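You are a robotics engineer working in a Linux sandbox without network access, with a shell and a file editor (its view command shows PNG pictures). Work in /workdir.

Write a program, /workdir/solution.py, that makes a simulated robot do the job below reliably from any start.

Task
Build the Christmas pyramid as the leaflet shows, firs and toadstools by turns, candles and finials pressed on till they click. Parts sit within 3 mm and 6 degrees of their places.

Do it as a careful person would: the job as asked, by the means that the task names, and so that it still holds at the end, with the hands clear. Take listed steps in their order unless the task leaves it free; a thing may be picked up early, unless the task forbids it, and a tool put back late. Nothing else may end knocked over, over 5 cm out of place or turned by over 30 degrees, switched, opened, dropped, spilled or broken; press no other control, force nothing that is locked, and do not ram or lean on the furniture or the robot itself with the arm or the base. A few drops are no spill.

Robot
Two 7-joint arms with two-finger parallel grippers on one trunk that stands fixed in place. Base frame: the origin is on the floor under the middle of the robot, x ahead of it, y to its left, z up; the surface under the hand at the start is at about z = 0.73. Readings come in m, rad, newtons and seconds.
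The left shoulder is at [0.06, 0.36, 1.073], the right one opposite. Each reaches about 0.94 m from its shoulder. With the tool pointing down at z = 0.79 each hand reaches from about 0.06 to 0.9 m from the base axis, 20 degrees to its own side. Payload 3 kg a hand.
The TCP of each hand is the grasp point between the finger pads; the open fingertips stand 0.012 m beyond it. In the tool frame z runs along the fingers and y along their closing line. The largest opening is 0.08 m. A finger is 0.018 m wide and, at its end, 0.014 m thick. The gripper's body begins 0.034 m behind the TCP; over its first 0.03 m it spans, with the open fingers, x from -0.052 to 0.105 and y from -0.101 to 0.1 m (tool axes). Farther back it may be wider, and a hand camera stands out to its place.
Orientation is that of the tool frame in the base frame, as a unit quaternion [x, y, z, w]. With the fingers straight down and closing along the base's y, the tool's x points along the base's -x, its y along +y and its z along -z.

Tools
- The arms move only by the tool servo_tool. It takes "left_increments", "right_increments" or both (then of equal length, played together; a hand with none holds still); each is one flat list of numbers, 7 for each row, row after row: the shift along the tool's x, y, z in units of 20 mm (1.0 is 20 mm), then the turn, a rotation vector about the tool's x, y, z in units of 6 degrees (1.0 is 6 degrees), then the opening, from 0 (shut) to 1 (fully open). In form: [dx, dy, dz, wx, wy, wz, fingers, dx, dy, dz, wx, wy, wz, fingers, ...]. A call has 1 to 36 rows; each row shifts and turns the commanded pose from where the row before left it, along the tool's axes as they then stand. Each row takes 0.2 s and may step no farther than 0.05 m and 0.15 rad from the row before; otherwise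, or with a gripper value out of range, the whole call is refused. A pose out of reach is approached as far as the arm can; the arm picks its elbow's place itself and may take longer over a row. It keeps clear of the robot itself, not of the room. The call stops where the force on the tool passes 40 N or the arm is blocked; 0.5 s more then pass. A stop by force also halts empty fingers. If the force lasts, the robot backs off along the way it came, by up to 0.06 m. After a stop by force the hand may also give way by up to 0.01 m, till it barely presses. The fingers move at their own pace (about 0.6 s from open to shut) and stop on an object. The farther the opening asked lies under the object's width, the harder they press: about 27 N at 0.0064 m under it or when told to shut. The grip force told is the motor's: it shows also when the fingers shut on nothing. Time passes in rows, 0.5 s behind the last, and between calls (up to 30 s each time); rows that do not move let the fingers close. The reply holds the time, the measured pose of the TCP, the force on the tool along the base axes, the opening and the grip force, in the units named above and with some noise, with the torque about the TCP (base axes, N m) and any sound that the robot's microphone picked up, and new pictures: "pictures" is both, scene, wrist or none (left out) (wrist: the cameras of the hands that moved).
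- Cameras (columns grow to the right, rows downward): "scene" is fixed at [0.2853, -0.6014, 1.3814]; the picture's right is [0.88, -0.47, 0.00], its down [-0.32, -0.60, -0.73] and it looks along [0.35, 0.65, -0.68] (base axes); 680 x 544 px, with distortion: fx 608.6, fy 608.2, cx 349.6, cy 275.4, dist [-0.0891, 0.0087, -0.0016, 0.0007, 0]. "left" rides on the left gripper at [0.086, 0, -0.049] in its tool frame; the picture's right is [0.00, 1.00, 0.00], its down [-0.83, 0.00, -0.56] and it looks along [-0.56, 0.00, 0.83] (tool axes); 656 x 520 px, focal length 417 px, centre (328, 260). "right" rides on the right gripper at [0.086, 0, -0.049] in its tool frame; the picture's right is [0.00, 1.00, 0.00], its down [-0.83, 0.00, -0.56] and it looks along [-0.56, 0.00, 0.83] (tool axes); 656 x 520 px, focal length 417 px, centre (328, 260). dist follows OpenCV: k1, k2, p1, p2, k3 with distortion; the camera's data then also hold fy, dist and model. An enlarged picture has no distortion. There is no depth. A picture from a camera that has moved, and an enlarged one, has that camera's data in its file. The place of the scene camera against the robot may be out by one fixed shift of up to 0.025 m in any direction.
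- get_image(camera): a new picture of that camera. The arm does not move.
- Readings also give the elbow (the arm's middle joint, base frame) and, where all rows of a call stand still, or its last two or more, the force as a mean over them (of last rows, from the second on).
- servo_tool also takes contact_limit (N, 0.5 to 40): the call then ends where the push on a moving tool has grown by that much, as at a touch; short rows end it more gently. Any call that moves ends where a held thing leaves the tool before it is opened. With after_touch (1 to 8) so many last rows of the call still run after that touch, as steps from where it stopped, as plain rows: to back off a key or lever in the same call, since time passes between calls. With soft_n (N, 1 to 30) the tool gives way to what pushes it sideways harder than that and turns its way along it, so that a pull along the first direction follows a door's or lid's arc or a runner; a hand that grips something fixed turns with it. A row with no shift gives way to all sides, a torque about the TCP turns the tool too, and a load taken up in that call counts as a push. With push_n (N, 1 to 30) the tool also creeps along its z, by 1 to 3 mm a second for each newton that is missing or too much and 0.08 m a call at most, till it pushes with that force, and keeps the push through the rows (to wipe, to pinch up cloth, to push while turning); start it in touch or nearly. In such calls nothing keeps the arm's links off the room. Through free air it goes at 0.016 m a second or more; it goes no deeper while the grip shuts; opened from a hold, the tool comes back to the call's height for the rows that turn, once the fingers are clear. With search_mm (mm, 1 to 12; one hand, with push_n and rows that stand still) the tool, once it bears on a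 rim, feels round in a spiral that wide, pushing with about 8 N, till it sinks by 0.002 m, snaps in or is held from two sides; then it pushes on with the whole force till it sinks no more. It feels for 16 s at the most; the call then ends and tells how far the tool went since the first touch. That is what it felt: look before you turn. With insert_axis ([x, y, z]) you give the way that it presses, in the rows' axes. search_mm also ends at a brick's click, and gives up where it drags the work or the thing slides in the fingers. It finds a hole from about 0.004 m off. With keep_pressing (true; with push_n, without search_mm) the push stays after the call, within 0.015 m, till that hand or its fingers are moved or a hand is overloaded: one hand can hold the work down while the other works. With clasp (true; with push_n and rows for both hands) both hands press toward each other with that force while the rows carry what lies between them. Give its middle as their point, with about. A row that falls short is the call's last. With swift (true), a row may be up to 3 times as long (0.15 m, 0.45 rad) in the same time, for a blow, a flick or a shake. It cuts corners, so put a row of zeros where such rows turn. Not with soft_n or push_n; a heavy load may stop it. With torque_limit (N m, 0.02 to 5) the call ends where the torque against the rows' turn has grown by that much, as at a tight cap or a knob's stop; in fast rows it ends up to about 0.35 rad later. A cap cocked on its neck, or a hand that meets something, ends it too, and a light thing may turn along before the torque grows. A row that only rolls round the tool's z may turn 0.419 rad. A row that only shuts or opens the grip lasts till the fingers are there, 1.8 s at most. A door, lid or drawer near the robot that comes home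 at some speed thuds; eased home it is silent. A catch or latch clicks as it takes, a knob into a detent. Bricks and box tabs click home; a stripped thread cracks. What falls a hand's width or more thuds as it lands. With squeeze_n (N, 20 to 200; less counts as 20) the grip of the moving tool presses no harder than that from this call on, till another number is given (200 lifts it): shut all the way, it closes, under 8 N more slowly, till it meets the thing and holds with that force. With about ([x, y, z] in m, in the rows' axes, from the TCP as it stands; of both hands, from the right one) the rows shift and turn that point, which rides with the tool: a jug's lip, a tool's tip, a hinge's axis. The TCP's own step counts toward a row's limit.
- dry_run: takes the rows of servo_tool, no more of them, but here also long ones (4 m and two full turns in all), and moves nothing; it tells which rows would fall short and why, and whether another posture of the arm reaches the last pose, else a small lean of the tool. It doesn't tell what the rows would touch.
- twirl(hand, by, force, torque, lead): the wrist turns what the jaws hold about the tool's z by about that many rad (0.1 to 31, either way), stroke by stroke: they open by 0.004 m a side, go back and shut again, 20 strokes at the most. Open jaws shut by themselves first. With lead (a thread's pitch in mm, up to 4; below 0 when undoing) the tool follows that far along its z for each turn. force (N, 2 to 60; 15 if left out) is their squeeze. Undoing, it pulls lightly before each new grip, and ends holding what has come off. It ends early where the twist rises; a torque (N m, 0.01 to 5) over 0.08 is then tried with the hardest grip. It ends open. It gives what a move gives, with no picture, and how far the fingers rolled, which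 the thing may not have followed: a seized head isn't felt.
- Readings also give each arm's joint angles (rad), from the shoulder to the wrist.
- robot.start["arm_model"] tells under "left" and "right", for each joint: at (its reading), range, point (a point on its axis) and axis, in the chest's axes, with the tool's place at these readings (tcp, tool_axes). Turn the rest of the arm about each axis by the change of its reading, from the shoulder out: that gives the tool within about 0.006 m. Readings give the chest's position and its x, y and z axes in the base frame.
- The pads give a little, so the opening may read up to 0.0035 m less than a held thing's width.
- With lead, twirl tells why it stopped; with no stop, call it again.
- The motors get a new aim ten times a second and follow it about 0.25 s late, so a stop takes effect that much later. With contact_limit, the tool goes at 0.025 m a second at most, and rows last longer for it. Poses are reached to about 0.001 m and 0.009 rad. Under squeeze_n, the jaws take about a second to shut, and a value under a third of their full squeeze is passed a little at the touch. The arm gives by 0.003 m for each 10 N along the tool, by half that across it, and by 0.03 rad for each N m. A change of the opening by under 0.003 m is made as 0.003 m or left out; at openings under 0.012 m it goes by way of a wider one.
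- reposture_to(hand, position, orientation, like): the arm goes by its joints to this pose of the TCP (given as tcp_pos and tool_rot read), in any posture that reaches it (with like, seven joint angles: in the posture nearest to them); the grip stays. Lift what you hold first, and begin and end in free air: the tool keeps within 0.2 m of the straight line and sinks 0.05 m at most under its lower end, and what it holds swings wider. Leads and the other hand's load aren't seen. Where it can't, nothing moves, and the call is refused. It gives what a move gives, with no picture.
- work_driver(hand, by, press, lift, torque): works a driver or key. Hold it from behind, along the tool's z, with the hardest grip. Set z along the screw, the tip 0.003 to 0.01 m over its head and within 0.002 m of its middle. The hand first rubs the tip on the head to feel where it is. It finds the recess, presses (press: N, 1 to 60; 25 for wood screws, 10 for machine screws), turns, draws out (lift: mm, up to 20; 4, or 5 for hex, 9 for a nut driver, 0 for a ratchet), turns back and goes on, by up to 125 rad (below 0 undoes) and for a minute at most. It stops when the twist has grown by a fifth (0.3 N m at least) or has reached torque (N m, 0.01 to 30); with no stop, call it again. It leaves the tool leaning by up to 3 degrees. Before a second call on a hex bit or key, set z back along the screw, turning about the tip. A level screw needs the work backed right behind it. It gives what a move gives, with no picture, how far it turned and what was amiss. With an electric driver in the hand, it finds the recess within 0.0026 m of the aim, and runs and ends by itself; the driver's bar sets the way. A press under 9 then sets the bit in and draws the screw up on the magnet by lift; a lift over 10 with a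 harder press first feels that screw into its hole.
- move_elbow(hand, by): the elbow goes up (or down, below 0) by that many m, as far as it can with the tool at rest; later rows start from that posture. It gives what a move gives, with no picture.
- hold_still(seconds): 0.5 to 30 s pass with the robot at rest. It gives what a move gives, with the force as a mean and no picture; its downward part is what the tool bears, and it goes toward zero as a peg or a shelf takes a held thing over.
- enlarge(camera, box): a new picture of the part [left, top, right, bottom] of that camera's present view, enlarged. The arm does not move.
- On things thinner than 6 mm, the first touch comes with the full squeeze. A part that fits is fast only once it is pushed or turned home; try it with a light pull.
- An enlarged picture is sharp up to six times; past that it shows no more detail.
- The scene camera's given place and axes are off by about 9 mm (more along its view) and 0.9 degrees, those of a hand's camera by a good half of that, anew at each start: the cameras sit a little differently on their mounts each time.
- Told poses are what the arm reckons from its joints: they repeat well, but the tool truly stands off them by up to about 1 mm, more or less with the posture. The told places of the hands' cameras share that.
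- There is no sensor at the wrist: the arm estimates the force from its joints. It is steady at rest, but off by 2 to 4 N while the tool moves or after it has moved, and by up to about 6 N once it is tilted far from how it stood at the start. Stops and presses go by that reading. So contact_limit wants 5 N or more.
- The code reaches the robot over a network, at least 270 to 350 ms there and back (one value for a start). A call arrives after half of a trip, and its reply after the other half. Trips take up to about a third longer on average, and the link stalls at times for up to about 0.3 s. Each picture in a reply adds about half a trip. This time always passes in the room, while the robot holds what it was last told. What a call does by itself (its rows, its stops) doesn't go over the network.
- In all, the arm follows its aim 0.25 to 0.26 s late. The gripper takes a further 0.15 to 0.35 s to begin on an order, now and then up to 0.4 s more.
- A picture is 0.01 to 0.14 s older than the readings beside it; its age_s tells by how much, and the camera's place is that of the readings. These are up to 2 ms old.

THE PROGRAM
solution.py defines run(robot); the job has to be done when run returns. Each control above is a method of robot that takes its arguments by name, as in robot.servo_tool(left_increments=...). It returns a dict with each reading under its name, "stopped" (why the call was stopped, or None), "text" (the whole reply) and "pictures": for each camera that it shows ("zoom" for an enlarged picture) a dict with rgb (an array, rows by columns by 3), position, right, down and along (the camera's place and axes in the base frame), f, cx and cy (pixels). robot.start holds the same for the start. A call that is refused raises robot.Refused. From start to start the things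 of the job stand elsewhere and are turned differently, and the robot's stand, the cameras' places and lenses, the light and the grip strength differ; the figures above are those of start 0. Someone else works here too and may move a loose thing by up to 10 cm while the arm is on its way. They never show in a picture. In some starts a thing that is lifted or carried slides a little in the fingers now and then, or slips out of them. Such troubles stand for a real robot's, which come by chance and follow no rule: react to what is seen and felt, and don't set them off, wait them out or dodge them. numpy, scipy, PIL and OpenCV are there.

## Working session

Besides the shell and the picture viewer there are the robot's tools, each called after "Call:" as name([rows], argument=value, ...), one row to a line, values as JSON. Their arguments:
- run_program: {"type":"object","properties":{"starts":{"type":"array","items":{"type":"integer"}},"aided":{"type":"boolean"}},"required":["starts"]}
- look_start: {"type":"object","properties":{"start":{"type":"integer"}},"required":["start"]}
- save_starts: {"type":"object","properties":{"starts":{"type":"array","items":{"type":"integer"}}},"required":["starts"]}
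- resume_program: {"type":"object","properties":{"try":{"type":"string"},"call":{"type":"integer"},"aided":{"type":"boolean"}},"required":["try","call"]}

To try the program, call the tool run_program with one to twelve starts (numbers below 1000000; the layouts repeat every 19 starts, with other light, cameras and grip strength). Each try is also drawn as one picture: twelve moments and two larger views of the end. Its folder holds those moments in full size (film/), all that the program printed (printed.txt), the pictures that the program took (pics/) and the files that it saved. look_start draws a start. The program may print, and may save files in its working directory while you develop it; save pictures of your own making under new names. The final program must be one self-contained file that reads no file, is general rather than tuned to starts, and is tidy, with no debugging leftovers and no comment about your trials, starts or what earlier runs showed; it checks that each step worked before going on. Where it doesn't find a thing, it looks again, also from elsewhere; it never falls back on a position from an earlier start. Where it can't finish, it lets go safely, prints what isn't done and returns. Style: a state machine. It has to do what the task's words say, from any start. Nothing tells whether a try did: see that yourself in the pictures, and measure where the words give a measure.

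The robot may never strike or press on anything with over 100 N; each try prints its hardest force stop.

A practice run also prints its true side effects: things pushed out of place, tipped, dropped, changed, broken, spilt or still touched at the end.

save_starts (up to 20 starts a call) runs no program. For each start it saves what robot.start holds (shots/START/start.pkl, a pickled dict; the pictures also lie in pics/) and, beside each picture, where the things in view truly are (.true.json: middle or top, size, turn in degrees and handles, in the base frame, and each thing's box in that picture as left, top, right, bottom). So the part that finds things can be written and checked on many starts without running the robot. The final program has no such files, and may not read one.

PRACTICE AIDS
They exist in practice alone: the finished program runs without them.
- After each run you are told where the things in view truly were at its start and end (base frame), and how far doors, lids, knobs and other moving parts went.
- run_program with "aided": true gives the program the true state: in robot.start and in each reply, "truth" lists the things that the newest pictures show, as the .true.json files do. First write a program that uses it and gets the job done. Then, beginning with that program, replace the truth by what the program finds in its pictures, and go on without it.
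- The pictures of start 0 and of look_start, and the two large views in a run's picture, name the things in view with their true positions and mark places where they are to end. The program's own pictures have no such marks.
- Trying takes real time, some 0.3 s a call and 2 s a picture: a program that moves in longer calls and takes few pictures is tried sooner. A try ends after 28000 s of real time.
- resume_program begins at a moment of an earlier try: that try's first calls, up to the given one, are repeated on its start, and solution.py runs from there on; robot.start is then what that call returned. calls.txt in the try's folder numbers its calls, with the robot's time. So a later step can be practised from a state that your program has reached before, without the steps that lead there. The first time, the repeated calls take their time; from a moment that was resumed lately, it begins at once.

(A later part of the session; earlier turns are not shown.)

```bash
cd /workdir && cat src/b_parts.py && cat dev/t78.py && cat dev/lib.py
```

```text
# ------------------------------------------------------------------ the parts, in mm

FOOT_TOP, SOCKET_CIRCLE, SOCKET_FLOOR, CUP_CIRCLE, CUP_FLOOR = 24, 72, 25, 76, 26
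DISC_TOP, SEAT_CIRCLE, VANE_SEAT, ROD_TOP = 28, 35, 161.5, 178
SHOULDER, PILLAR_TOP, BEAM_HEIGHT = 123, 147, 12
QUARTERS = [heading(math.pi / 4 + k * math.pi / 2) for k in range(4)]


def foot_shape():
    shape = Shape().lathe([(0, 0), (95, 0, BROWN), (96, 15), (92.7, 24), (0, 24)], faint=(2,))
    shape.lathe([(8, 24), (8, 44), (5.2, 44), (3.2, 41.5), (3.2, 24), (0, 24)])
    for side in (-1, 1):
        shape.lathe([(12, 24), (12, 38), (6.4, 38), (5.3, 36.8), (5.3, 24), (0, 24)],
                    (side * SOCKET_CIRCLE, 0), faint=(3,))
    for way in QUARTERS:
        shape.lathe([(14, 24), (16, 26), (10.5, 26), (10.5, 39), (8.7, 39), (7.3, 37), (7.3, 26), (0, 26)],
                    way * CUP_CIRCLE, faint=(2, 5))
    return shape


def turntable_shape():
    shape = Shape().lathe([(0, 0), (1.7, 0), (3, 1.5), (3, 22), (53, 22), (54, 23, WOOD), (54, 28), (8, 28),
                           (8, 100), (5, 106, PLAIN), (3, 106), (3, 176.5), (0.7, 178), (0, 178)])
    for way in QUARTERS:
        shape.lathe([(13.5, 28), (13.5, 34), (11.6, 34), (10.4, 32.8), (10.4, 28)], way * SEAT_CIRCLE, faint=(3,))
    return shape


def beam_shape():
    shape = Shape().prism([(-86, -13), (86, -13), (86, 13), (-86, 13)], 0, 12, BROWN)
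    for x, r in ((-SOCKET_CIRCLE, 5.25), (0, 4.35), (SOCKET_CIRCLE, 5.25)):
        shape.lathe([(r + 1, 12), (r, 12), (r, 0)], (x, 0))
    return shape


def vane_shape():
    shape = Shape().lathe([(0, 0), (14, 0), (14, 24), (10, 24, RED), (10, 44), (5, 49), (0, 49)])
    for k in range(8):
        frame = spin(k * math.pi / 4) @ pose(UP * 14.2 * MM, turn((25 * DEG, 0, 0)))
        shape.prism([(12, -4.1), (80, -19), (84.2, 0), (80, 19), (12, 4.1)], -0.6, 1, WOOD, frame)
    return shape


def leaflet_shape():
    """The leaning sheet. It is known by its lower end and by the table in front of that."""
    frame = pose(rot=turn((0, 30.5 * DEG, 0)) @ np.array([[0, 0, -1], [-1, 0, 0], [0, 1, 0]]))
    shape = Shape().prism([(-210, 0), (210, 0), (210, 297), (-210, 297)], -1, 0, PLAIN, frame)
    sheet = np.mgrid[-200:201:20, 10:60:16, :1].reshape(3, -1).T * MM
    shape.add_skin(apply(frame, sheet), frame[:3, 2], WHITE)
    shape.add_skin(np.mgrid[-30:-9:20, -200:201:20, :1].reshape(3, -1).T * MM, UP, TABLE)
    return shape


def ring_profile(bore, base=0):
    top = base + 14
    return [(0, base), (11.8, base, WOOD), (11.8, top), (bore + 0.8, top), (bore, top - 0.8), (bore, base)]


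def stack(*rows, at=(0, 0)):
    """Balls along an upright line; each row gives a radius and the first and last height of its middles."""
    return [(at[0], at[1], z, r) for r, z0, z1 in rows for z in np.linspace(z0, z1, 1 + math.ceil((z1 - z0) / r))]


def disc(radius, z, r):
    """Balls that fill a level disc."""
    rings = np.arange(radius - r, 0, -2 * r)
    return [(*(way[:2] * ring), z, r) for ring in rings for way in Shape.ring(ring, 1.5 * r)]


class Kind:
    """A kind of part: its looks, the balls that stand for it in clearance checks, how it can lie and be held.

    rests are the tilts (degrees) at which it can rest, each with its lift (mm) off the ground.
    grips are heights on its axis with its width there, the best first. plug is how deep it goes in.
    period is the range of its headings that differ, and mark the colour by which it is first spotted.
    bore is that of the ring on a board in which it may stand; potted is its shape together with that ring.
    """

    def __init__(self, name, count, shape, mark, balls, rests, grips=(), plug=0, period=None, clicks=False, bore=0):
        self.name, self.count, self.shape, self.mark, self.clicks = name, count, shape, mark, clicks
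        self.potted = copy.deepcopy(shape).lathe(ring_profile(bore, -rests[0][1]), faint=(4,)) if bore else None
        self.skin = np.random.default_rng(0).permutation(shape.skin)
        self.heart = self.skin[self.skin[:, 6] == mark, :3].mean(0)
        self.balls = np.array(balls, float) * MM
        self.rests = [(tilt * DEG, lift * MM) for tilt, lift in rests]
        self.grips = [(height * MM, width * MM) for height, width in grips]
        self.plug = plug * MM
        self.period, self.turned = period and period * DEG, period != 180
        self.middle, self.size = shape.ball


FOOT = Kind("foot", 1, foot_shape(), BROWN,
            disc(97, 13, 12) + stack((9, 28, 36))
            + [ball for way in QUARTERS for ball in stack((13, 27, 29), at=way * CUP_CIRCLE)]
            + [ball for side in (-1, 1) for ball in stack((13, 28, 28), at=(side * SOCKET_CIRCLE, 0))],
            [(0, 0)], [(35, 16)], period=180)
TURNTABLE = Kind("turntable", 1, turntable_shape(), WOOD,
                 disc(55, 27.5, 6.5) + stack((3.5, 3, 20), (8.5, 34, 99), (3.5, 108, 175)),
                 [(0, 0), (23, 0), (108.8, 0)], [(154, 6), (88, 16), (64, 16)], plug=20, period=90)
FIR = Kind("fir", 2, Shape().lathe([(0, 0, WOOD), (9, 0), (10, 1), (10, 15, GREEN), (12.4, 15), (6.9, 28), (10.5, 28),
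                                    (5, 40), (8, 40), (0.8, 56), (0, 56)]), GREEN,
           stack((10.5, 8, 8), (12.5, 16, 16), (10.5, 29, 29), (8, 41, 41), (4, 52, 52)),
           [(0, 0), (98.5, 0)], [(21, 24.8)], plug=6)
TOADSTOOL = Kind("toadstool", 2, Shape().lathe([(0, 0, WHITE), (9, 0), (10, 1), (10, 9), (7, 24, RED), (13.4, 24),
                                                (13.4, 30), (10.5, 38), (3.7, 43), (0, 43)], faint=(3,)), RED,
                 stack((10.5, 8, 8), (13.7, 27, 30)), [(0, 0), (82, 0)], [(27, 26.8)], plug=6)
PILLAR = Kind("pillar", 2, Shape().lathe([(0, 0, WOOD), (3.5, 0), (5, 1.5), (5, 13), (9.5, 13), (9.5, 27), (7.5, 30),
                                          (9.8, 35), (7.5, 40), (9, 53), (9.3, 68), (9, 83), (7.5, 96), (9.8, 101),
                                          (7.5, 106), (9.5, 109), (9.5, 123), (5, 123), (5, 145), (3, 147), (0, 147)]),
              WOOD, stack((5.5, 5, 5), (10.5, 18, 117), (5.5, 128, 143)),
              [(0, 1), (90, 0)], [(117, 19), (68, 18.6)], plug=13, bore=5.8)
CANDLE = Kind("candle", 4, Shape().lathe([(0, 0, RED), (5.8, 0), (7, 1.5), (7, 62), (1.5, 70), (0, 70)]), RED,
              stack((7.5, 6, 62), (3, 71, 71)), [(0, 0), (90, 0)], [(53, 14), (38, 14)], plug=13, clicks=True, bore=7.8)
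BEAM = Kind("beam", 1, beam_shape(), BROWN,
            [(x, y, z, 4) for x in np.linspace(-82.5, 82.5, 30) for y in (-9.5, 0, 9.5) for z in (3.7, 8.3)],
            [(0, 8), (0, 0)], [(6, 26)], plug=54, period=180)
FINIAL = Kind("finial", 2, Shape().lathe([(0, 12), (5, 12), (5, 1.3), (6.3, 0, RED), (9.5, 0), (9.5, 13), (8, 19),
                                          (2.5, 23), (0, 23)], faint=(1, 2)), RED,
              stack((10, 7, 13)), [(0, 0), (90, 0), (104, 0)], [(13.5, 19), (15.5, 19)], plug=12, clicks=True)
VANE = Kind("vane wheel", 1, vane_shape(), RED,
            stack((15, 10, 12), (10.5, 30, 40)) + disc(54, 14, 6) + disc(86, 14, 9)[:70],
            [(0, 10), (0, 0)], [(36, 20)], plug=17, period=45)
RING = Kind("ring", 6, Shape().lathe(ring_profile(7.8)[:3] + [(0, 14)]), WOOD,
            [(*way[:2] * 9, 11, 3) for way in Shape.ring(9, 3.5)], [(0, 0)])
LEAFLET = Kind("leaflet", 1, leaflet_shape(), WHITE,
               [(0.508 * s + 13, y, 0.862 * s - 8, 20) for s in np.linspace(8, 292, 15)
                for y in np.linspace(-204, 204, 20)],
               [(0, 5.5)], period=80)

# For each kind, the part that holds it and the points of that part at which it sits.
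PLACES = {TURNTABLE: (FOOT, [UP * FOOT_TOP]),
          FIR: (TURNTABLE, [way * SEAT_CIRCLE + UP * DISC_TOP for way in QUARTERS]),
          TOADSTOOL: (TURNTABLE, [way * SEAT_CIRCLE + UP * DISC_TOP for way in QUARTERS]),
          PILLAR: (FOOT, [(side * SOCKET_CIRCLE, 0, SOCKET_FLOOR) for side in (-1, 1)]),
          CANDLE: (FOOT, [way * CUP_CIRCLE + UP * CUP_FLOOR for way in QUARTERS]),
          BEAM: (FOOT, [UP * (SOCKET_FLOOR + SHOULDER)]),
          FINIAL: (PILLAR, [UP * (SHOULDER + BEAM_HEIGHT)]),
          VANE: (TURNTABLE, [UP * VANE_SEAT])}
exec(open('/workdir/dev/lib.py').read())
run='028_start308'
sc,S=scene_of(run,'s246_choose'); H,P=hands_of(sc,S,308); thing=sc.loose(FINIAL)[0]; self=P
ground, balls = sc.ground, sc.balls(thing)
ways = [way for hand in self.hands for room in (LETTING_GO, LETTING_GO / 2) for way in self.ways(hand, thing, thing.pose, room, dict.fromkeys(cages(thing.kind), hand.joints)).values() if abs(way.tool[2, 1]) < 0.1]
print(len(ways))
for step in np.outer((-32,-22, -12, 12, 22,32), unit(np.cross(UP, thing.pose[:3, 2]))) * MM:
    at, track = shifted(thing.pose, step), thing.heart + np.outer((0, 1, 1.6), step)
    inland = ground.read(ground.inland, track); strokes=np.outer((0.3, 0.6, 1, 1.3), step)
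    print(step*1e3,np.ptp(ground.read(ground.points[..., 2], track)),inland,'gap',ball_gap(carried(at, thing.kind.balls)[None], balls)*1e3,[len(self.picks(hand, thing, at)) for hand in H],
       sum(self.hand_room(shifted(np.tile(way.tool, (4, 1, 1)), strokes), way.opening, balls).min() > 0 for way in ways))
import pickle,sys,time,glob,zlib,types
for _f in ('a_geom','b_parts','c_fit','d_find','e_arm','f_plan','g_hand','h_job'): exec(open(f'/workdir/src/{_f}.py').read())
np.set_printoptions(precision=1,suppress=True,linewidth=170)
def load(f): return pickle.load(open(f,'rb'))
KN={'pyramid foot':FOOT,'pyramid turntable':TURNTABLE,'little fir':FIR,'toadstool':TOADSTOOL,'cross beam':BEAM,'turned pillar':PILLAR,'vane wheel':VANE,'red finial':FINIAL,'pyramid candle':CANDLE}
def RV(run,n,mount=None,cast=None):
    d=load('/workdir/runs/%s/v%03d.pkl'%(run,n)); pic=dict(d['pic']); pic['rgb']=cv2.imdecode(pic['rgb'],1)
    v=View(pic,d['opening'],d['mount'] if mount is None else mount,d['cast'] if cast is None else cast,d.get('bias',np.zeros(3))); v.truth=d['truth']; v.n=n; v.call=d['call']; v.mount=d['mount']; return v
def draw(view,bodies,others=(),sc=1,col=(0,255,255)):
    im=cv2.resize(view.rgb[:,:,::-1],None,fx=sc,fy=sc,interpolation=cv2.INTER_CUBIC).copy()
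    for b in bodies:
        l,n,_=visible_edges(b,view,list(bodies)+list(others),most=500)
        for u in (view.project(apply(b.pose,l))+.5)*sc-.5:
            x,y=int(round(u[0])),int(round(u[1]))
            if 0<=x<im.shape[1] and 0<=y<im.shape[0]: im[y,x]=col
    return im
def tile(ims,cols,f='/workdir/view/a.png',sc=1):
    ims=[cv2.resize(i,None,fx=sc,fy=sc,interpolation=cv2.INTER_AREA) for i in ims]; ims+=[ims[0]*0]*(-len(ims)%cols)
    cv2.imwrite(f,np.vstack([np.hstack(ims[i:i+cols]) for i in range(0,len(ims),cols)]))
PAL=np.array([(0,0,0),(0,0,255),(0,255,0),(80,200,255),(20,70,140),(255,255,255),(200,90,60),(70,110,70)],np.float32)
def classes(v): return np.uint8(v.colours@PAL)
def scene_of(run,snapfile):
    S=load(glob.glob('/workdir/runs/%s/%s*.pkl'%(run,snapfile))[0]); sc=Scene(Ground.__new__(Ground)); sc.ground.__dict__=pickle.loads(zlib.decompress(load('/workdir/runs/%s/ground.pkl'%run)))
    K={k.name:k for k in Scene.KINDS}; sc.things=[Thing(K[n],p) for n,p,_,_ in S['things']]; sc.built=[sc.things[i] for i in S['built']]
    for t,(_,_,_,sl) in zip(sc.things,S['things']): t.slot=sl and Slot(sc.things[sl[0]],sl[1]/MM,sl[2])
    for t,p in zip(sc.things,S.get('potted',())): t.shape=t.kind.potted if p else t.shape
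    sc.rings=[Thing(RING,p) for p in S.get('rings',())]
    for t,f in zip(sc.things,S.get('fast',())): t.fast=f
    for t in sc.things: t.pose=pose(t.pose[:3,3],turn(rotvec(t.pose[:3,:3])))
    sc.ground.offboard=cv2.distanceTransform(1-sc.ground.boards,cv2.DIST_L2,5)*Ground.CELL
    return sc,S
def raw(run):
    if not run.startswith('00'): return [[load('runs/%s/v%03d.pkl'%(run,n)) for n in r] for r in(range(3,8),range(8,13))]
    return [[load(f'runs/{run}/{h}{k}.pkl') for k in range(5)] for h in HANDS]
def pic(d):
    p=dict(d['pic'])
    if np.ndim(p['rgb'])<3: p['rgb']=cv2.imdecode(p['rgb'],1)
    return p
def survey(run):
    import os
    R=raw(run); T=list({(t['name'],*t['centre']):t for h in R for d in h for t in d['truth'] if t['name'] in KN}.values()); tf=[t for t in T if 'foot' in t['name']][0]; cal=[]; f='/tmp/cal_%s.pkl'%run
    if os.path.exists(f): cal=load(f)
    else:
        for h in R:
            vs=[View(pic(d),d['opening']) for d in h[:2]]; b=Body(FOOT.shape,pose((*tf['centre'][:2],.73))@spin(tf['yaw']*DEG)); seat_by_fingers(vs); M,q=seat_by_foot(vs,b); cal.append((M,b.pose[:3,3],vs[0].cast))
        pickle.dump(cal,open(f,'wb'))
    mid=np.mean([c[1] for c in cal],0)
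    return [View(pic(d),d['opening'],M,c,mid-p) for h,(M,p,c) in zip(R,cal) for d in h],T
def crop(v,p,bodies=(),r=28,sc=5):
    u=v.project(np.array(p))
    if not v.inside(u,r): return None
    im=draw(v,list(bodies),sc=sc); x,y=(u*sc).astype(int); return im[y-r*sc:y+r*sc,x-r*sc:x+r*sc]
def ceil_overlay(im,v,g,sc=1):
    for lvl,col in((.735,(255,200,0)),(.745,(255,0,255))):
        m=np.uint8(g.ceiling>lvl); e=m-cv2.erode(m,np.ones((3,3))); P=g.points[e>0].copy(); P[:,2]=g.ceiling[e>0]
        for u in v.project(P)*sc:
            if np.abs(u).max()<5000: cv2.circle(im,(int(u[0]),int(u[1])),1,col,-1)
    return im
def hands_of(sc,S,start):
    H=[Hand(types.SimpleNamespace(start=load('/workdir/shots/%d/start.pkl'%(start%19))),h) for h in HANDS]
    for h,(j,m,c,g,l,w,jw) in zip(H,S['hands']):
        h.joints=j; h.tool=h.aim=h.chain.forward(j)[0][0]; h.grasp=g; h.load=None if l is None else sc.things[l]; h.opening=w if h.load else jw; h.trust=3
    return H,Planner(sc,H)
def terr(t,truth):
    c=apply(t.pose,t.kind.middle); tt=[x for x in truth if KN.get(x['name']) is t.kind]
    if not tt: return ''
    x=min(tt,key=lambda x:norm(c-x['centre'])); return 'err %s tilt %.0f/%d'%((c-x['centre'])*1e3,angle_between(UP,t.pose[:3,2])/DEG,x['tilt'])
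```

```bash
cd /workdir && cat src/h_job.py
```

```text
# ------------------------------------------------------------------ the job

STEPS = (FOOT, TURNTABLE, *[FIR, TOADSTOOL] * 2, *[PILLAR] * 2, *[CANDLE] * 4, BEAM, *[FINIAL] * 2, VANE)
# The views of a hand's tour: shifts from the middle of the work, bearing (both toward the hand's side), tilt, distance.
TOUR = ((0, 0, -45, 0, 0.34), (0, 0.04, 20, -15, 0.34), (-0.03, 0.24, 35, -5, 0.38), (-0.04, 0.38, 5, -20, 0.40),
        (-0.03, 0.28, -30, -10, 0.38))
TALLEST, MOST_EFFORTS = 0.19, 50
TOUCH, NUDGE, PRESS = 8, 15, 32


class Job:
    """The state machine. Each state does one step, checks it, and returns the next state."""

    def __init__(self, robot):
        self.robot, self.hands = robot, [Hand(robot, name) for name in HANDS]
        self.scene = self.planner = self.middle = self.carry = None
        self.hand, self.way, self.doubt = self.hands[0], None, None
        self.efforts = self.searches = self.tries = 0

    def run(self):
        state = self.orient
        while state:
            try:
                state = state()
            except (Trouble, self.robot.Refused) as trouble:
                print(f"{state.__name__}: {trouble}")
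                self.efforts += 1
                state = None if state in (self.give_up, self.finish) else self.recover
            if self.efforts >= MOST_EFFORTS:
                self.efforts, state = 0, state and self.give_up
        built = self.scene.built if self.scene else ()
        undone = collections.Counter(STEPS) - collections.Counter(thing.kind for thing in built if thing.fast)
        names = ", ".join(f"{count} {kind.name}" for kind, count in undone.items())
        print(f"Not done: {names}" if undone else "The pyramid is built.")

    # -------------------------------------------------------------- getting about

    def travel(self, hand, joints):
        barred = []
        while len(barred) < 6:
            route = self.planner.route(hand, joints, barred)
            if route is None:
                break
            try:
                for posture in route:
                    hand.swing(posture)
                    self.watch(hand)
                return
            except self.robot.Refused:
                barred.append(posture)
        raise Trouble(f"the {hand.name} arm finds no free route")

    @staticmethod
    def watch(hand):
        """Checks that a move through free air ran its course, and that the load is still held."""
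        if hand.load and not hand.holding:
            raise Trouble(f"the {hand.load.kind.name} has left the fingers")
        if hand.stopped:
            raise Trouble(f"the {hand.name} arm was stopped: {hand.stopped}")

    def park(self, hand, aside=0.5):
        at = pose((0.36, aside * hand.side, 1.1), tool_frame(0, 0))
        if norm(hand.tool[:3, 3] - at[:3, 3]) > 0.03:
            self.travel(hand, hand.chain.solve(at)[0][0])

    def use(self, hand):
        """Makes that hand the working one and takes the other out of its way."""
        self.hand = hand
        self.park(self.hands[hand is self.hands[0]])

    def tour(self, hand, middle, stops, turned=0):
        self.use(hand)
        views = []
        for dx, dy, bearing, tilt, distance in stops:
            point = middle + (dx, dy * hand.side, 0)
            joints = self.planner.viewpoint(hand, point, (bearing + turned) * hand.side * DEG, tilt * DEG, distance)
            if joints is not None and self.planner.route(hand, joints) is not None:
                self.travel(hand, joints)
                room = self.planner.hand_room(hand.tool[None], WIDE_OPEN, self.planner.obstacles(hand))
                if hand.jaws < 0.9 * WIDE_OPEN and not hand.load and room > TRAVEL_GAP:
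                    hand.set_jaws(WIDE_OPEN)
                views.append(hand.glance())
        return views

    def hover(self, way):
        """Takes the empty hand to over its work, with the jaws no wider than needed, and takes a picture there."""
        self.use(way.hand)
        if way.hand.jaws > way.opening + 10 * MM:
            way.hand.set_jaws(way.opening)
        self.travel(way.hand, way.joints)
        way.hand.set_jaws(way.opening, picture=True)

    # -------------------------------------------------------------- states: finding the parts

    def orient(self):
        """Finds the table, and roughly the middle of the work, in the pictures of the start."""
        views = [hand.view or hand.glance() for hand in self.hands]
        for view in views:
            seat_by_fingers([view])
        self.scene = Scene(Ground(views))
        self.scene.ground.ceiling[:] = TABLE_TOP + TALLEST
        self.planner = Planner(self.scene, self.hands)
        search = Search(FOOT, views, [])
        spots = self.scene.ground.spots(search.pitch)
        guesses = search.guesses(spots, FOOT.rests)
        self.middle = search.sharpen(guesses[0])[:3, 3] if len(guesses) else spots.mean(0)
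        return self.survey

    def calibrate(self, hand):
        """Finds the foot with this hand's camera, and on it how the camera sits; gives the views taken."""
        for aside in (0, 0.06, -0.2, 0.25):
            point = self.middle + (0, aside, 0)
            views = self.tour(hand, point, TOUR[:2])
            if len(views) == 2:
                seat_by_fingers(views)
                search = Search(FOOT, views, [])
                foot = search.best(self.scene.ground.spots(search.pitch, point, 0.2), FOOT.rests, 0.4)
                mount, quality = seat_by_foot(views, foot) if foot else (None, 0)
                if quality > 0.65:
                    hand.mount, hand.cast = mount, np.mean([view.cast for view in views], 0)
                    self.middle = foot.pose[:3, 3]
                    return views
        raise Trouble(f"the {hand.name} camera does not find the foot")

    def survey(self):
        """Looks over the table with both hands, makes the two arms agree on where the foot is, and finds the parts."""
        tours = [(hand, self.calibrate(hand), self.middle, self.tour(hand, self.middle, TOUR[2:]))
                 for hand in self.hands[::-1]]
        views = []
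        for hand, first, middle, rest in tours:
            step = (tours[0][2] + tours[1][2]) / 2 - middle
            hand.bias, hand.view = hand.bias + step * (norm(step) < 4 * MM), None
            views += [hand.develop(view.picture, view.opening) for view in first + rest]
        self.scene.ground = Ground(views)
        self.scene.take_stock(views)
        self.scene.ground.add_rails(views, self.scene.things)
        return self.choose

    def review(self):
        """Looks from three sides at a spot where things were not as expected."""
        hand, point, self.doubt = self.hand, np.append(self.doubt[:2], TABLE_TOP + 0.02), None
        if not hand.load and point[1] * hand.side < -0.1:
            hand = self.hands[hand is self.hands[0]]
        views = self.tour(hand, point, [(0, 0, bearing, -10, 0.32) for bearing in (-50, 0, 40)])
        self.scene.take_stock(views, hand.load)
        return self.choose

    def search(self):
        """Looks for missing parts all over the table, each time from other sides."""
        self.searches += 1
        if self.searches > 3:
            print("Not found: " + ", ".join(kind.name for kind in self.scene.missing()))
            return self.give_up
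        views = [view for hand in sorted(self.hands, key=lambda item: item is not self.hand)
                 for view in self.tour(hand, self.middle, TOUR, (12, -25, 30)[self.searches - 1])]
        self.scene.take_stock(views)
        if self.scene.missing():
            self.scene.take_stock(views, leaning=True)
        return self.choose

    # -------------------------------------------------------------- states: moving a part

    def choose(self):
        """Plans the next step of the leaflet."""
        scene, held, self.way, self.carry, self.tries = self.scene, self.hand.load, None, None, 0
        self.efforts += 1
        done = collections.Counter(thing.kind for thing in scene.built)
        due = (kind for k, kind in enumerate(STEPS) if STEPS[:k + 1].count(kind) > done[kind])
        kind = held.kind if held else next(due, None)
        unpressed = [thing for thing in scene.built if not thing.fast]
        if self.doubt is not None:
            return self.review
        if unpressed and not held:
            self.carry = self.planner.tamping(unpressed[0])
            if self.carry:
                return self.approach
        if not held and scene.missing() and (self.searches < 1 or kind and not scene.loose(kind)):
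            return self.search
        if kind is None:
            return self.inspect
        if not held and scene.seated(kind):
            scene.build_in(*scene.seated(kind))
            return self.choose
        if kind is FOOT:
            self.carry = self.planner.foot_move()
        else:
            early = not held and not scene.placed(PILLAR)
            self.carry = early and self.planner.rescue() or self.planner.next_move(kind)
        if kind is FOOT and not self.carry and not held:
            scene.build_in(scene.loose(FOOT)[0], None)
            return self.choose
        if not self.carry:
            self.refuse(min(scene.loose(kind), key=lambda thing: thing.refusals))
        return self.convey if held else self.approach

    def refuse(self, thing):
        """Has a part that cannot be moved looked at again. If that is no help, it may not be there at all."""
        reason = f"no way is free to move the {thing.kind.name}"
        thing.refusals += 1
        if thing.refusals > 2 and not self.hand.load:
            self.scene.ghosts.append(thing.heart)
            self.lose(thing, reason)
        self.doubt, self.hand.trust = thing.heart, 2
        raise Trouble(reason)

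    def approach(self):
        """Goes over the part and checks that it lies as it was seen."""
        thing, way = self.carry.thing, self.carry.pick
        self.hover(way)
        before, view = thing.pose, way.hand.view
        if thing not in self.scene.built and thing.exposure(view) < 0.25:
            view = next(iter(self.tour(way.hand, thing.heart, [(0, 0, 0, -10, 0.26)])), view)
            self.hover(way)
        if thing in self.scene.built:
            self.sight()
        elif not self.scene.close_look(thing, view):
            self.scene.ghosts.append(thing.heart)
            self.lose(thing, f"the {thing.kind.name} is not where it was")
        motion = matched(before, thing.pose, thing.kind.turned) @ inverse(before)
        distance, angle = apart(way.tool, motion @ way.tool)
        if distance > 5 * MM or angle > 8 * DEG:
            self.doubt, self.carry = thing.heart if distance > 15 * MM else None, None
            raise Trouble(f"the {thing.kind.name} lies {distance / MM:.0f} mm and {angle / DEG:.0f} degrees off")
        moved = motion @ way.tool
        way.tool = pose(moved[:3, 3], way.tool[:3, :3]) if thing.upright and thing.kind.turned else moved
        if hand_gap(way.tool[None], way.opening, self.scene.balls(thing)) < -1 * MM:
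            raise Trouble(f"there is no room for the fingers beside the {thing.kind.name}")
        self.way = way
        return self.lower if way.opening else self.tamp

    def lose(self, thing, reason):
        self.scene.forget(thing)
        self.doubt, self.searches = thing.heart, 0
        raise Trouble(reason)

    def sight(self):
        """Fits the pyramid to the hand's view, as far as that shows it."""
        view = self.hand.look()
        if max(thing.exposure(view) for thing in self.scene.built) > 0.2 and not self.scene.sight(view):
            self.doubt = self.scene.built[0].heart
            raise Trouble("the pyramid does not show as expected")

    def lower(self):
        """Goes down till the part is between the fingers."""
        hand, thing, way = self.hand, self.carry.thing, self.way
        hand.glide((shifted(way.tool, UP * way.rise * 0.8), 5 * MM), (shifted(way.tool, UP * 6 * MM), 5 * MM),
                   (way.tool, 3 * MM), contact_limit=TOUCH)
        if hand.tool[2, 3] - way.tool[2, 3] > 3 * MM:
            tips = [(x, side * (way.opening / 2 / MM + 14), 12, 0) for x in (-7, 7) for side in (-1, 1)]
            thing.bumps.append(carried(hand.tool, np.array(tips) * MM))
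            raise Trouble(f"the fingers met something {(hand.tool[2, 3] - way.tool[2, 3]) / MM:.0f} mm over the grasp")
        return self.grip if self.carry.shove is None else self.shove

    def shove(self):
        """Pushes the part aside between the open fingers, and looks where it has come to lie."""
        hand, thing, step = self.hand, self.carry.thing, self.carry.shove
        slack = (self.way.opening - self.way.grasp.width) / 2
        hand.glide((shifted(hand.aim, step + unit(step) * slack), 2.5 * MM), contact_limit=TOUCH)
        self.rise(picture=True)
        thing.pose = shifted(thing.pose, step)
        thing.failures[hand, self.carry.pick.grasp] += 1
        if not self.scene.close_look(thing, hand.view):
            self.lose(thing, f"the {thing.kind.name} does not show where it was pushed")
        return self.choose

    def grip(self):
        """Shuts the fingers on the part."""
        hand, thing, way = self.hand, self.carry.thing, self.way
        hand.set_jaws(0)
        if not -5 * MM < hand.opening - way.grasp.width < 2.5 * MM:
            raise Trouble(f"the fingers shut to {hand.opening / MM:.0f} mm on the {thing.kind.name}")
        if self.carry.twist:
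            return self.twist
        taken = inverse(hand.tool) @ way.tool @ inverse(way.grasp.tool)
        taken = shifted(taken, (0, -(inverse(hand.tool) @ way.tool)[1, 3], 0))
        hand.load, hand.width, hand.trust, hand.clicked = thing, way.grasp.width, 3 * way.grasp.firm, False
        thing.shape, thing.bumps = thing.kind.shape, []
        hand.grasp = matched(inverse(hand.tool) @ thing.pose, taken, thing.kind.turned)
        return self.lift

    def twist(self):
        """Turns the turntable so that a free seat comes within reach."""
        hand, turntable = self.hand, self.carry.thing
        hand.glide(*[(tool, 0.02) for tool in twist_path(hand.aim, turntable, self.carry.twist)])
        self.watch(hand)
        self.scene.twist(self.carry.twist)
        hand.set_jaws(self.way.opening)
        self.rise(picture=True)
        self.sight()
        return self.choose

    def rise(self, picture=False):
        """Goes straight up to where the hand hovers over its present work."""
        hand, way = self.hand, self.way
        top = shifted(hand.aim, UP * max(0, way.tool[2, 3] + way.rise - hand.aim[2, 3]))
        hand.glide((blend(hand.aim, top, 0.3), 5 * MM), (top, 12 * MM), picture=picture)
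        self.way = None
        self.watch(hand)

    def lift(self):
        self.rise()
        return self.convey

    def convey(self):
        """Carries the part to over its goal."""
        self.travel(self.hand, self.carry.place.joints)
        self.way = self.carry.place
        return self.aim

    def check_grasp(self):
        """Measures in a picture how the part sits in the fingers; tells whether it shows there, unless it is hidden."""
        hand, thing = self.hand, self.hand.load
        view, others = hand.look(), self.scene.others(thing)
        thing.pose = view.tool @ hand.grasp
        if thing.exposure(view, others) < 0.5 * thing.exposure(view):
            return True
        shown = refit_held(thing, view, others) > (0.45 if thing.kind in (FOOT, VANE) else 0.6)
        if shown:
            hand.grasp = inverse(view.tool) @ thing.pose
        return shown

    def observe(self):
        """Measures in one picture how the part sits in the fingers, and where the pyramid stands."""
        shown = self.check_grasp()
        self.watch(self.hand)
        if self.carry.goal.slot and not shown:
            self.hand.trust = 0
            raise Trouble(f"the {self.hand.load.kind.name} does not show in the fingers as expected")
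        if self.carry.goal.slot:
            self.sight()

    def wanted(self, height):
        """The tool's pose that holds the part at that height over its goal."""
        hand, goal = self.hand, self.carry.goal
        at = goal.slot.pose if goal.slot else goal.pose
        if goal.slot and hand.load.kind is BEAM:
            at = self.scene.beam_target(over_rod=height > 45 * MM)
        return matched(hand.tool @ hand.grasp, shifted(at, UP * height), hand.load.kind.turned) @ inverse(hand.grasp)

    def aim(self):
        """Brings the part to just over its place, correcting by what the camera shows."""
        hand, kind, slot = self.hand, self.hand.load.kind, self.carry.goal.slot
        self.observe()
        lowest = self.wanted(0)
        if (self.planner.hand_room(lowest[None], hand.opening + 4 * MM, self.scene.balls(hand.load)) < -3 * MM
                or not hand.chain.solve(lowest, hand.joints)[1]):
            raise Trouble(f"as the {kind.name} sits in the fingers, the hand cannot bring it home")
        for height in ([kind.plug + 4 * MM] + [28 * MM] * (kind is BEAM)) if slot else ():
            for _ in range(4):
                wanted = self.wanted(height)
                over = shifted(wanted, UP * max(0, hand.aim[2, 3] - wanted[2, 3]) * 0.6)
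                hand.glide((over, 5 * MM), (wanted, 5 * MM), picture=True, contact_limit=TOUCH)
                self.watch(hand)
                self.observe()
                now, goal = hand.tool @ hand.grasp, self.wanted(height) @ hand.grasp
                if norm((now - goal)[:3, 3] * (1, 1, 0.4)) < 2 * MM and apart(now, goal)[1] < 2 * DEG:
                    break
            else:
                raise Trouble(f"the {kind.name} does not come to rest over its place")
        return self.insert

    def height(self):
        """How far the held part is over its goal."""
        return self.hand.tool[2, 3] - self.wanted(0)[2, 3]

    def stuck(self):
        hand, slack = self.hand, min(3 * MM, self.hand.load.kind.plug / 4)
        return self.carry.goal.slot and hand.holding and not hand.clicked and self.height() > slack

    def insert(self):
        """Lowers the part till it sits. Caught on a rim, it is pushed a little harder, or else feels for the hole."""
        hand, kind, slot = self.hand, self.hand.load.kind, self.carry.goal.slot
        hand.clicked = False
        above = self.wanted(min(self.height(), kind.plug + 3 * MM if slot else 0.03))
        home = self.wanted(-1.5 * MM if slot else -0.5 * MM)
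        hand.glide((above, 5 * MM), (self.wanted(5 * MM), 3 * MM), (home, 1.7 * MM), contact_limit=TOUCH)
        if self.stuck():
            hand.glide((self.wanted(-2 * MM), 2 * MM), contact_limit=NUDGE)
        if self.stuck() and self.tries:
            hand.feel(10)
        if not self.stuck() or kind.clicks and self.height() < kind.plug / 2:
            return self.press if slot and kind.clicks else self.release
        self.tries += 1
        if self.tries > 2:
            raise Trouble(f"the {kind.name} stops {self.height() / MM:.0f} mm short of its place")
        hand.glide((self.wanted(kind.plug + 6 * MM), 4 * MM))
        return self.aim

    def press(self):
        """Presses the part home till it clicks, or else slides in the fingers."""
        hand = self.hand
        for depth in (9 * MM, 13 * MM):
            if hand.holding and not hand.clicked:
                hand.glide((shifted(hand.tool, -UP * (depth + max(0, self.height()))), 1.5 * MM),
                           contact_limit=float(np.clip(PRESS - hand.force[2], TOUCH, PRESS)))
            if self.height() < -2.5 * MM:
                break
        return self.release

    def tamp(self):
        """Presses on the top of a part that gave no click while it was held."""
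        hand, thing, tool = self.hand, self.carry.thing, self.way.tool
        hand.clicked = False
        hand.glide((shifted(tool, UP * 25 * MM), 10 * MM), (shifted(tool, UP * 6 * MM), 4 * MM),
                   (shifted(tool, -UP * 16 * MM), 1.5 * MM), contact_limit=PRESS)
        thing.fast = hand.clicked or bool(hand.stopped) and abs(hand.tool[2, 3] - tool[2, 3]) < 5 * MM
        self.rise(picture=True)
        if not thing.fast:
            self.doubt = thing.heart
            raise Trouble(f"the {thing.kind.name} was not felt under the fingertips")
        return self.choose

    def release(self):
        """Eases off, lets go and draws back."""
        hand, thing = self.hand, self.hand.load
        if hand.force[2] > 6:
            hand.glide((shifted(hand.aim, UP * hand.force[2] * 0.2 * MM), 2 * MM))
        thing.pose, hand.load = self.wanted(0) @ hand.grasp, None
        hand.set_jaws(self.way.opening)
        self.rise(picture=True)
        return self.check

    def check(self):
        """Checks in a picture that the part sits in its place."""
        scene, thing, slot, view = self.scene, self.carry.thing, self.carry.goal.slot, self.hand.look()
        if slot:
            self.sight()
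        thing.pose = expected = matched(thing.pose, slot.pose if slot else self.carry.goal.rest, thing.kind.turned)
        misses = nudged(np.mgrid[:1, :1, 0:15:2, -15:16:5, -15:16:5, :1])
        leans = pose(thing.pose[:3, 3]) @ misses @ pose(rot=thing.pose[:3, :3])
        quality = refit(thing, view, scene.others(thing), leans,
                        Play(thing.pose, (0.7, 0.7, 1.5) if slot else (2, 2, 0.7), (1.5, 1.5, 4)))
        distance, angle = apart(thing.pose, matched(thing.pose, slot.pose, thing.kind.turned)) if slot else (0, 0)
        clicked = slot and thing.kind.clicks and self.hand.clicked
        if not clicked:
            if not slot and quality < (0.4 if thing.kind is FOOT else 0.55):
                self.lose(thing, f"the {thing.kind.name} does not show where it was put")
            if quality < 0.4:
                thing.pose = expected
                self.doubt, self.searches = thing.heart, 0
                raise Trouble(f"the {thing.kind.name} does not show in its place")
            if distance > (5 if thing.kind.clicks else 2.5) * MM or angle > 5 * DEG:
                self.doubt = thing.heart
                raise Trouble(f"the {thing.kind.name} shows {distance / MM:.1f} mm and {angle / DEG:.1f} degrees off")
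        if not slot:
            scene.settle(thing)
        if slot or thing.kind is FOOT:
            scene.build_in(thing, slot)
            thing.fast, self.efforts = thing.fast or clicked, 0
            print(f"The {thing.kind.name} is in place.")
        return self.choose

    # -------------------------------------------------------------- states: trouble and the end

    def recover(self):
        """Draws the hand back after a step that went wrong, so that the job can be planned anew."""
        hand = self.hand
        if not self.scene or not self.scene.things:
            return self.survey if self.planner else self.orient
        if self.carry:
            self.carry.thing.failures[hand, self.carry.pick.grasp] += 0.5
            hand.trust -= 1
        if hand.load and not hand.holding:
            self.scene.forget(hand.load)
            self.doubt, self.searches, hand.load = hand.tool[:3, 3], 0, None
        if self.way:
            if not hand.load and hand.jaws < self.way.opening:
                hand.set_jaws(self.way.opening)
            self.rise()
        if hand.load:
            self.check_grasp()
        return self.choose

    def inspect(self):
        """Looks the whole pyramid over once more."""
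        middle = self.scene.built[0].pose[:3, 3] + UP * 0.08
        self.scene.take_stock(self.tour(self.hand, middle, [(0, 0, bearing, 10, 0.34) for bearing in (-45, 15)]))
        return self.finish if len(self.scene.built) == len(STEPS) else self.choose

    def give_up(self):
        """Sets down what is held on a free spot, as gently as can be."""
        hand, thing = self.hand, self.hand.load
        if thing:
            picks = {(other, thing): self.planner.picks(other, thing) for other in self.hands}
            carry = self.planner.relay(thing, picks, [])
            steps = [(spot - apply(hand.tool @ hand.grasp, thing.kind.middle)) * (1, 1, 0)
                     for spot in self.planner.free_spots(thing)]
            postures = [carry.place.joints] if carry else []
            postures += [hand.chain.solve(shifted(hand.tool, step), hand.joints)[0][0] for step in steps]
            for joints in postures:
                if self.planner.route(hand, joints) is not None:
                    self.travel(hand, joints)
                    break
            start = hand.aim
            hand.glide((shifted(start, UP * (TABLE_TOP - start[2, 3])), 4 * MM), contact_limit=6)
            hand.load = None
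            hand.set_jaws(hand.opening + 2 * LETTING_GO)
            hand.glide((start, 10 * MM))
        return self.finish

    def finish(self):
        """Draws both hands back from the table."""
        for hand in sorted(self.hands, key=lambda item: item is not self.hand) if self.planner else ():
            self.park(hand, 0.25)
        return None


def run(robot):
    Job(robot).run()
```

```bash
cd /workdir && cat src/g_hand.py && sed -n 1,140p src/d_find.py && cat dev/t77.py dev/t42.py
```

```text
# ------------------------------------------------------------------ driving a hand

WIDE_OPEN = 80 * MM


class Trouble(Exception):
    """A step did not work out; the message says what was seen or felt."""


class Hand:
    """One arm with its gripper and camera.

    load is the thing that it holds, and grasp its pose in the tool. trust tells after how many more
    troubles the load is set down to be taken afresh.
    """

    def __init__(self, robot, name):
        self.robot, self.name = robot, name
        self.side = 1 if name == "left" else -1
        self.chain = Chain(robot.start, name)
        self.mount, self.cast, self.bias, self.offset = np.eye(4), None, np.zeros(3), np.zeros(3)
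        self.load, self.grasp, self.width, self.trust, self.clicked = None, None, 0.0, 0, False
        self.read(robot.start)
        self.jaws = self.opening

    def read(self, reply, aim=None):
        """Takes in a reply. Poses are kept as the camera's data have them, which differ from the TCP's by offset."""
        key = self.name + "_"
        told = pose(reply[key + "tcp_pos"], Rotation.from_quat(reply[key + "tool_rot"]).as_matrix())
        self.joints, self.opening = np.array(reply[key + "joint angles"]), reply[key + "opening"]
        self.force, self.stopped = np.array(reply[key + "force"]), reply.get("stopped")
        self.clicked |= bool(re.search("heard:.*(snap|click)", reply["text"]))
        picture = (reply.get("pictures") or {}).get(self.name)
        self.view = picture and self.develop(picture, self.opening)
        lag = np.eye(4) if aim is None or self.stopped else inverse(shifted(told, self.offset)) @ aim
        if self.view:
            self.offset = self.view.tool[:3, 3] - told[:3, 3]
        self.tool = shifted(told, self.offset)
        distance, angle = apart(np.eye(4), lag)
        self.aim = blend(self.tool, self.tool @ lag, 1 / max(1, distance / (2 * MM), angle / (0.7 * DEG)))

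    @property
    def holding(self):
        return self.opening > 0.45 * self.width

    def look(self):
        """A picture with the hand at rest."""
        if not self.view:
            self.glide((self.aim, MM), picture=True)
        return self.view

    def glance(self):
        """A quick picture of what lies beyond the hand and its load."""
        view = self.develop(self.robot.get_image(camera=self.name)["pictures"][self.name], self.opening)
        if self.load:
            view.screens.append(Body(self.load.shape, view.tool @ self.grasp))
        return view

    def develop(self, picture, opening):
        return View(picture, opening, self.mount, self.cast, self.bias)

    def glide(self, *legs, picture=False, **options):
        """Moves the tool along straight legs, each given as its end and the length of its rows."""
        poses = [self.aim]
        for end, pace in legs:
            distance, angle = apart(poses[-1], end)
            count = max(1, math.ceil(max(distance / pace, angle / min(0.12, pace * 10)) - 0.01))
            poses += [blend(poses[-1], end, (k + 1) / count) for k in range(count)]
        steps = [inverse(a) @ b for a, b in zip(poses, poses[1:])]
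        fingers = min(1.0, self.jaws / WIDE_OPEN)
        rows = [[*(step[:3, 3] / 0.02), *(rotvec(step[:3, :3]) / (6 * DEG)), fingers] for step in steps]
        for first in range(0, len(rows), 36):
            last = min(first + 36, len(rows))
            options[self.name + "_increments"] = np.ravel(rows[first:last]).tolist()
            options["pictures"] = "wrist" if picture and last == len(rows) else "none"
            self.read(self.robot.servo_tool(**options), poses[last])
            if self.stopped:
                break

    def feel(self, push):
        """Feels round on a rim till the load sinks in, and then pushes it straight down with that force."""
        rows = {self.name + "_increments": [0] * 6 + [self.jaws / WIDE_OPEN]}
        self.read(self.robot.servo_tool(**rows, push_n=push, search_mm=3, insert_axis=(-self.aim[2, :3]).tolist(),
                                        pictures="none"))

    def set_jaws(self, opening, picture=False):
        self.jaws = opening
        self.glide((self.aim, MM), picture=picture)

    def swing(self, joints):
        """Moves straight from posture to posture."""
        tool = self.chain.forward(joints)[0][0]
        reply = self.robot.reposture_to(hand=self.name, position=tool[:3, 3].tolist(), like=joints.tolist(),
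                                        orientation=Rotation.from_matrix(tool[:3, :3]).as_quat().tolist())
        self.read(reply, shifted(tool, self.offset))

    def balls(self):
        """Balls round the arm and the hand, for the other arm to keep clear of."""
        hand = np.array([(0, y, -0.07, 0.07) for y in (-0.07, 0, 0.07)] + [(0, 0, 0, 0.07), (0.08, 0, -0.06, 0.04)])
        return np.vstack([self.chain.links(self.joints)[0], carried(self.tool, hand)])


# ------------------------------------------------------------------ finding things

class Thing(Body):
    """A part at a pose. Once it is built in, slot is its place on the pyramid, and fast tells that it is pressed home.

    failures counts how often each grasp of it went wrong, and refusals how often no grasp was free. bumps are where
    the fingers met something beside it.
    """

    def __init__(self, kind, at, shape=None):
        super().__init__(shape or kind.shape, at)
        self.kind, self.slot, self.score, self.fast = kind, None, 0.0, not kind.clicks
        self.failures, self.refusals, self.bumps = collections.Counter(), 0, []

    @property
    def heart(self):
        return apply(self.pose, self.kind.heart)

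    @property
    def balls(self):
        return carried(self.pose, self.kind.balls)

    @property
    def upright(self):
        return self.pose[2, 2] > math.cos(12 * DEG)

    def exposure(self, view, others=()):
        """The share of its side toward the camera that the view shows."""
        points, normals = apply(self.pose, self.kind.skin[:200, :3]), self.kind.skin[:200, 3:6] @ self.pose[:3, :3].T
        points = points[np.sum(normals * (view.eye - points), 1) > 0]
        shown = unhidden(points, view.eye, [*others, *view.screens]) & view.inside(view.project(points))
        return shown.sum() / max(len(shown), 1)


class Ground:
    """The table as a grid: where it is, where the boards lie on it, and how high it is everywhere."""

    CELL, CORNER, CELLS = 2.5 * MM, np.array([0.3, -0.8]), (360, 700)
    BOARD_SIZE, RAIL_HEIGHT = np.array([0.27, 0.24, BOARD_TOP - TABLE_TOP]), 14 * MM

    def __init__(self, views):
        self.points = np.dstack([*(np.mgrid[:self.CELLS[0], :self.CELLS[1]] * self.CELL + self.CORNER[:, None, None]),
                                 np.full(self.CELLS, TABLE_TOP)])
        green = cv2.morphologyEx(np.uint8(self.looks(views, 0, [])[..., TABLE] > 0.45), cv2.MORPH_OPEN, np.ones((4, 4)))
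        _, labels, stats, _ = cv2.connectedComponentsWithStats(green)
        cells = np.argwhere(green & (stats[labels, cv2.CC_STAT_AREA] * self.CELL ** 2 > 30e-4))
        if not len(cells):
            raise Trouble("the table is not in view")
        self.table, self.boards = np.zeros((2, *self.CELLS), np.uint8)
        cv2.fillConvexPoly(self.table, cv2.convexHull(cells[:, ::-1].astype(np.int32)), 1)
        looks = self.looks(views, self.BOARD_SIZE[2], [])
        for _ in range(2):
            self.add_board(np.where(self.boards, -1, looks[..., BOARD] - looks[..., TABLE] - 0.5 * (self.table == 0)))
        self.points[..., 2] += self.boards * self.BOARD_SIZE[2]
        self.ceiling = cv2.dilate(self.points[..., 2].copy(), np.ones((3, 3)))
        self.inland = cv2.distanceTransform(self.table, cv2.DIST_L2, 5) * self.CELL
        self.offboard = cv2.distanceTransform(1 - self.boards, cv2.DIST_L2, 5) * self.CELL

    def looks(self, views, lift, bodies):
        """For each cell, how likely each colour is there, as a mean of the views that show it."""
        votes, seen = np.zeros((*self.CELLS, 8), np.float32), np.zeros((*self.CELLS, 1), np.float32)
        for view in views:
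            pixels = view.project(self.points + UP * lift).astype(np.float32)
            shown = cv2.remap(view.uncovered(bodies), pixels, None, cv2.INTER_NEAREST)[..., None]
            votes += shown * cv2.remap(view.colours, pixels, None, cv2.INTER_NEAREST)
            seen += shown
        return votes / np.maximum(seen, 1)

    def add_board(self, blue):
        size, best = tuple(np.round(self.BOARD_SIZE[1::-1] / self.CELL).astype(int)), (0.2, None)
        for angle in np.arange(-20, 20.1, 1.0):
            turning = cv2.getRotationMatrix2D((self.CELLS[1] / 2, self.CELLS[0] / 2), angle, 1)
            means = cv2.blur(cv2.warpAffine(blue.astype(np.float32), turning, self.CELLS[::-1]), size)
            _, score, _, place = cv2.minMaxLoc(means)
            if score > best[0]:
                corners = cv2.boxPoints((tuple(np.subtract(place, 0.5)), tuple(map(float, np.subtract(size, 1))), 0))
                best = score, cv2.transform(corners[None], cv2.invertAffineTransform(turning))
        if best[1] is not None:
            cv2.fillConvexPoly(self.boards, np.round(best[1] * 16).astype(np.int32), 1, shift=4)

    def add_rails(self, views, things):
        """Raises the ceiling over the wooden rests that are fixed to the boards."""
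        wood = np.uint8(self.looks(views, 8 * MM, things)[..., WOOD] > 0.6) & self.boards
        wood = cv2.dilate(cv2.morphologyEx(wood, cv2.MORPH_OPEN, np.ones((3, 3))), np.ones((3, 3)))
        self.ceiling[wood > 0] = BOARD_TOP + self.RAIL_HEIGHT

    def spots(self, pitch, near=None, within=0.0):
        """Points on the table and the boards at about that pitch; all of them, or those near a point."""
        step = max(1, round(pitch / self.CELL))
        points = self.points[::step, ::step][self.table[::step, ::step] > 0]
        return points if near is None else points[norm(points[:, :2] - near[:2]) < within]

    def flat(self, points):
        """How far each point is from the nearest step or edge."""
        steps = cv2.morphologyEx(np.float32(self.ceiling), cv2.MORPH_GRADIENT, np.ones((3, 3))) > MM
        return self.read(cv2.distanceTransform(self.table & ~steps, cv2.DIST_L2, 5), points) * self.CELL

    def read(self, grid, points):
        cells = np.clip(np.round((points[..., :2] - self.CORNER) / self.CELL), 0, np.array(self.CELLS) - 1).astype(int)
        return grid[cells[..., 0], cells[..., 1]]

    def gap(self, sets):
        """For each set of balls, its least gap to the table or a board."""
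        return np.min(sets[..., 2] - sets[..., 3] - self.read(self.ceiling, sets), -1)


def resting(kind, tilt, lift=0.0, roll=0.0):
    """The pose in which the kind rests on a level at height 0, tilted toward x, with its heart over the origin."""
    tilted = pose(rot=turn((roll, tilt, 0)))
    heart = apply(tilted, kind.heart)
    return shifted(tilted, (-heart[0], -heart[1], lift - apply(tilted, kind.shape.corners)[:, 2].min()))


def spun(angles, poses=np.eye(4), at=np.zeros(3)):
    """The poses turned about the upright through the origin by each of the angles, then shifted."""
    out = np.tile(np.eye(4), np.shape(angles) + (1, 1))
    out[..., 0, 0] = out[..., 1, 1] = np.cos(angles)
    out[..., 1, 0], out[..., 0, 1] = np.sin(angles), -np.sin(angles)
    out[..., :3, 3] = at
    return out @ poses


def lookalikes(thing):
    """The things round the same heart that colours do not tell from the given one, the likeliest first."""
    kind, rots = thing.kind, [thing.pose[:3, :3]]
    if kind is BEAM:
        rots += [rots[0] @ turn((roll * DEG, 0, 0)) for roll in (32, -32, 90)]
    if kind is FINIAL:
        rots += [np.eye(3)] + [turn(UP * k * 30 * DEG) @ turn((0, (90, 104)[k % 2] * DEG, 0)) for k in range(12)]
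    potted = kind.potted and thing.upright and abs(thing.pose[2, 3] - BOARD_TOP) < 6 * MM
    return ([Thing(kind, thing.pose, kind.potted)] if potted else []) + [
        Thing(kind, pose(thing.heart, rot) @ pose(-kind.heart)) for rot in rots]


class Search:
    """Looks for things of one kind in some views: colours suggest poses, and edges confirm them."""

    def __init__(self, kind, views, known):
exec(open('/workdir/dev/lib.py').read())
run='028_start308'; f=sorted(glob.glob('/workdir/runs/%s/s2[4-5]*_choose.pkl'%run))[0]
sc,S=scene_of(run,f.split('/')[-1][:-4]); H,P=hands_of(sc,S,308)
t=sc.loose(FINIAL)[0]; print(f,t.pose[:3,3]*1e3,t.pose[:3,2]*10,t.heart*1e3); print([r.pose[:3,3]*1e3 for r in sc.rings])
print('picks',[len(P.picks(h,t)) for h in H])
for room in (LETTING_GO,LETTING_GO/2,1*MM): print(room,[len(P.ways(h,t,t.pose,room,dict.fromkeys(cages(FINIAL),h.joints))) for h in H])
g=sc.ground; i=np.round((t.heart[:2]-g.CORNER)/g.CELL).astype(int); print(((g.ceiling[i[0]-14:i[0]+15:2,i[1]-14:i[1]+15:2]-.73)*1e3).astype(int))
ims=[]
for n in (77,78,79,80,81,87):
    v=RV(run,n); c=crop(v,t.heart,[t]+sc.rings,r=70,sc=3)
    if c is not None: ims.append(c)
tile(ims,3)
exec(open('/workdir/dev/lib.py').read())
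for arg in sys.argv[1:]:
    run,call,k=arg.split(':'); sc,S=scene_of(run,'s%03d_choose'%int(call)); H,P=hands_of(sc,S,int(run.split('start')[1]))
    kind={k.name[:3]:k for k in Scene.KINDS}[k]
    t0=time.time(); c=P.next_move(kind); print(arg,'%.1f s'%(time.time()-t0),[(t.heart*1e3,[len(P.picks(h,t)) for h in H]) for t in sc.loose(kind)])
    if c: print('   cost %.1f'%c.cost,c.pick.hand.name,'slot' if c.goal.slot else 'spot',c.shove is not None and c.shove*1e3,c.pick.grasp.tool[:3,3]*1e3,c.pick.grasp.firm,c.pick.opening,c.pick.tool[:3,3]*1e3,c.pick.tool[:3,2]*10)
```

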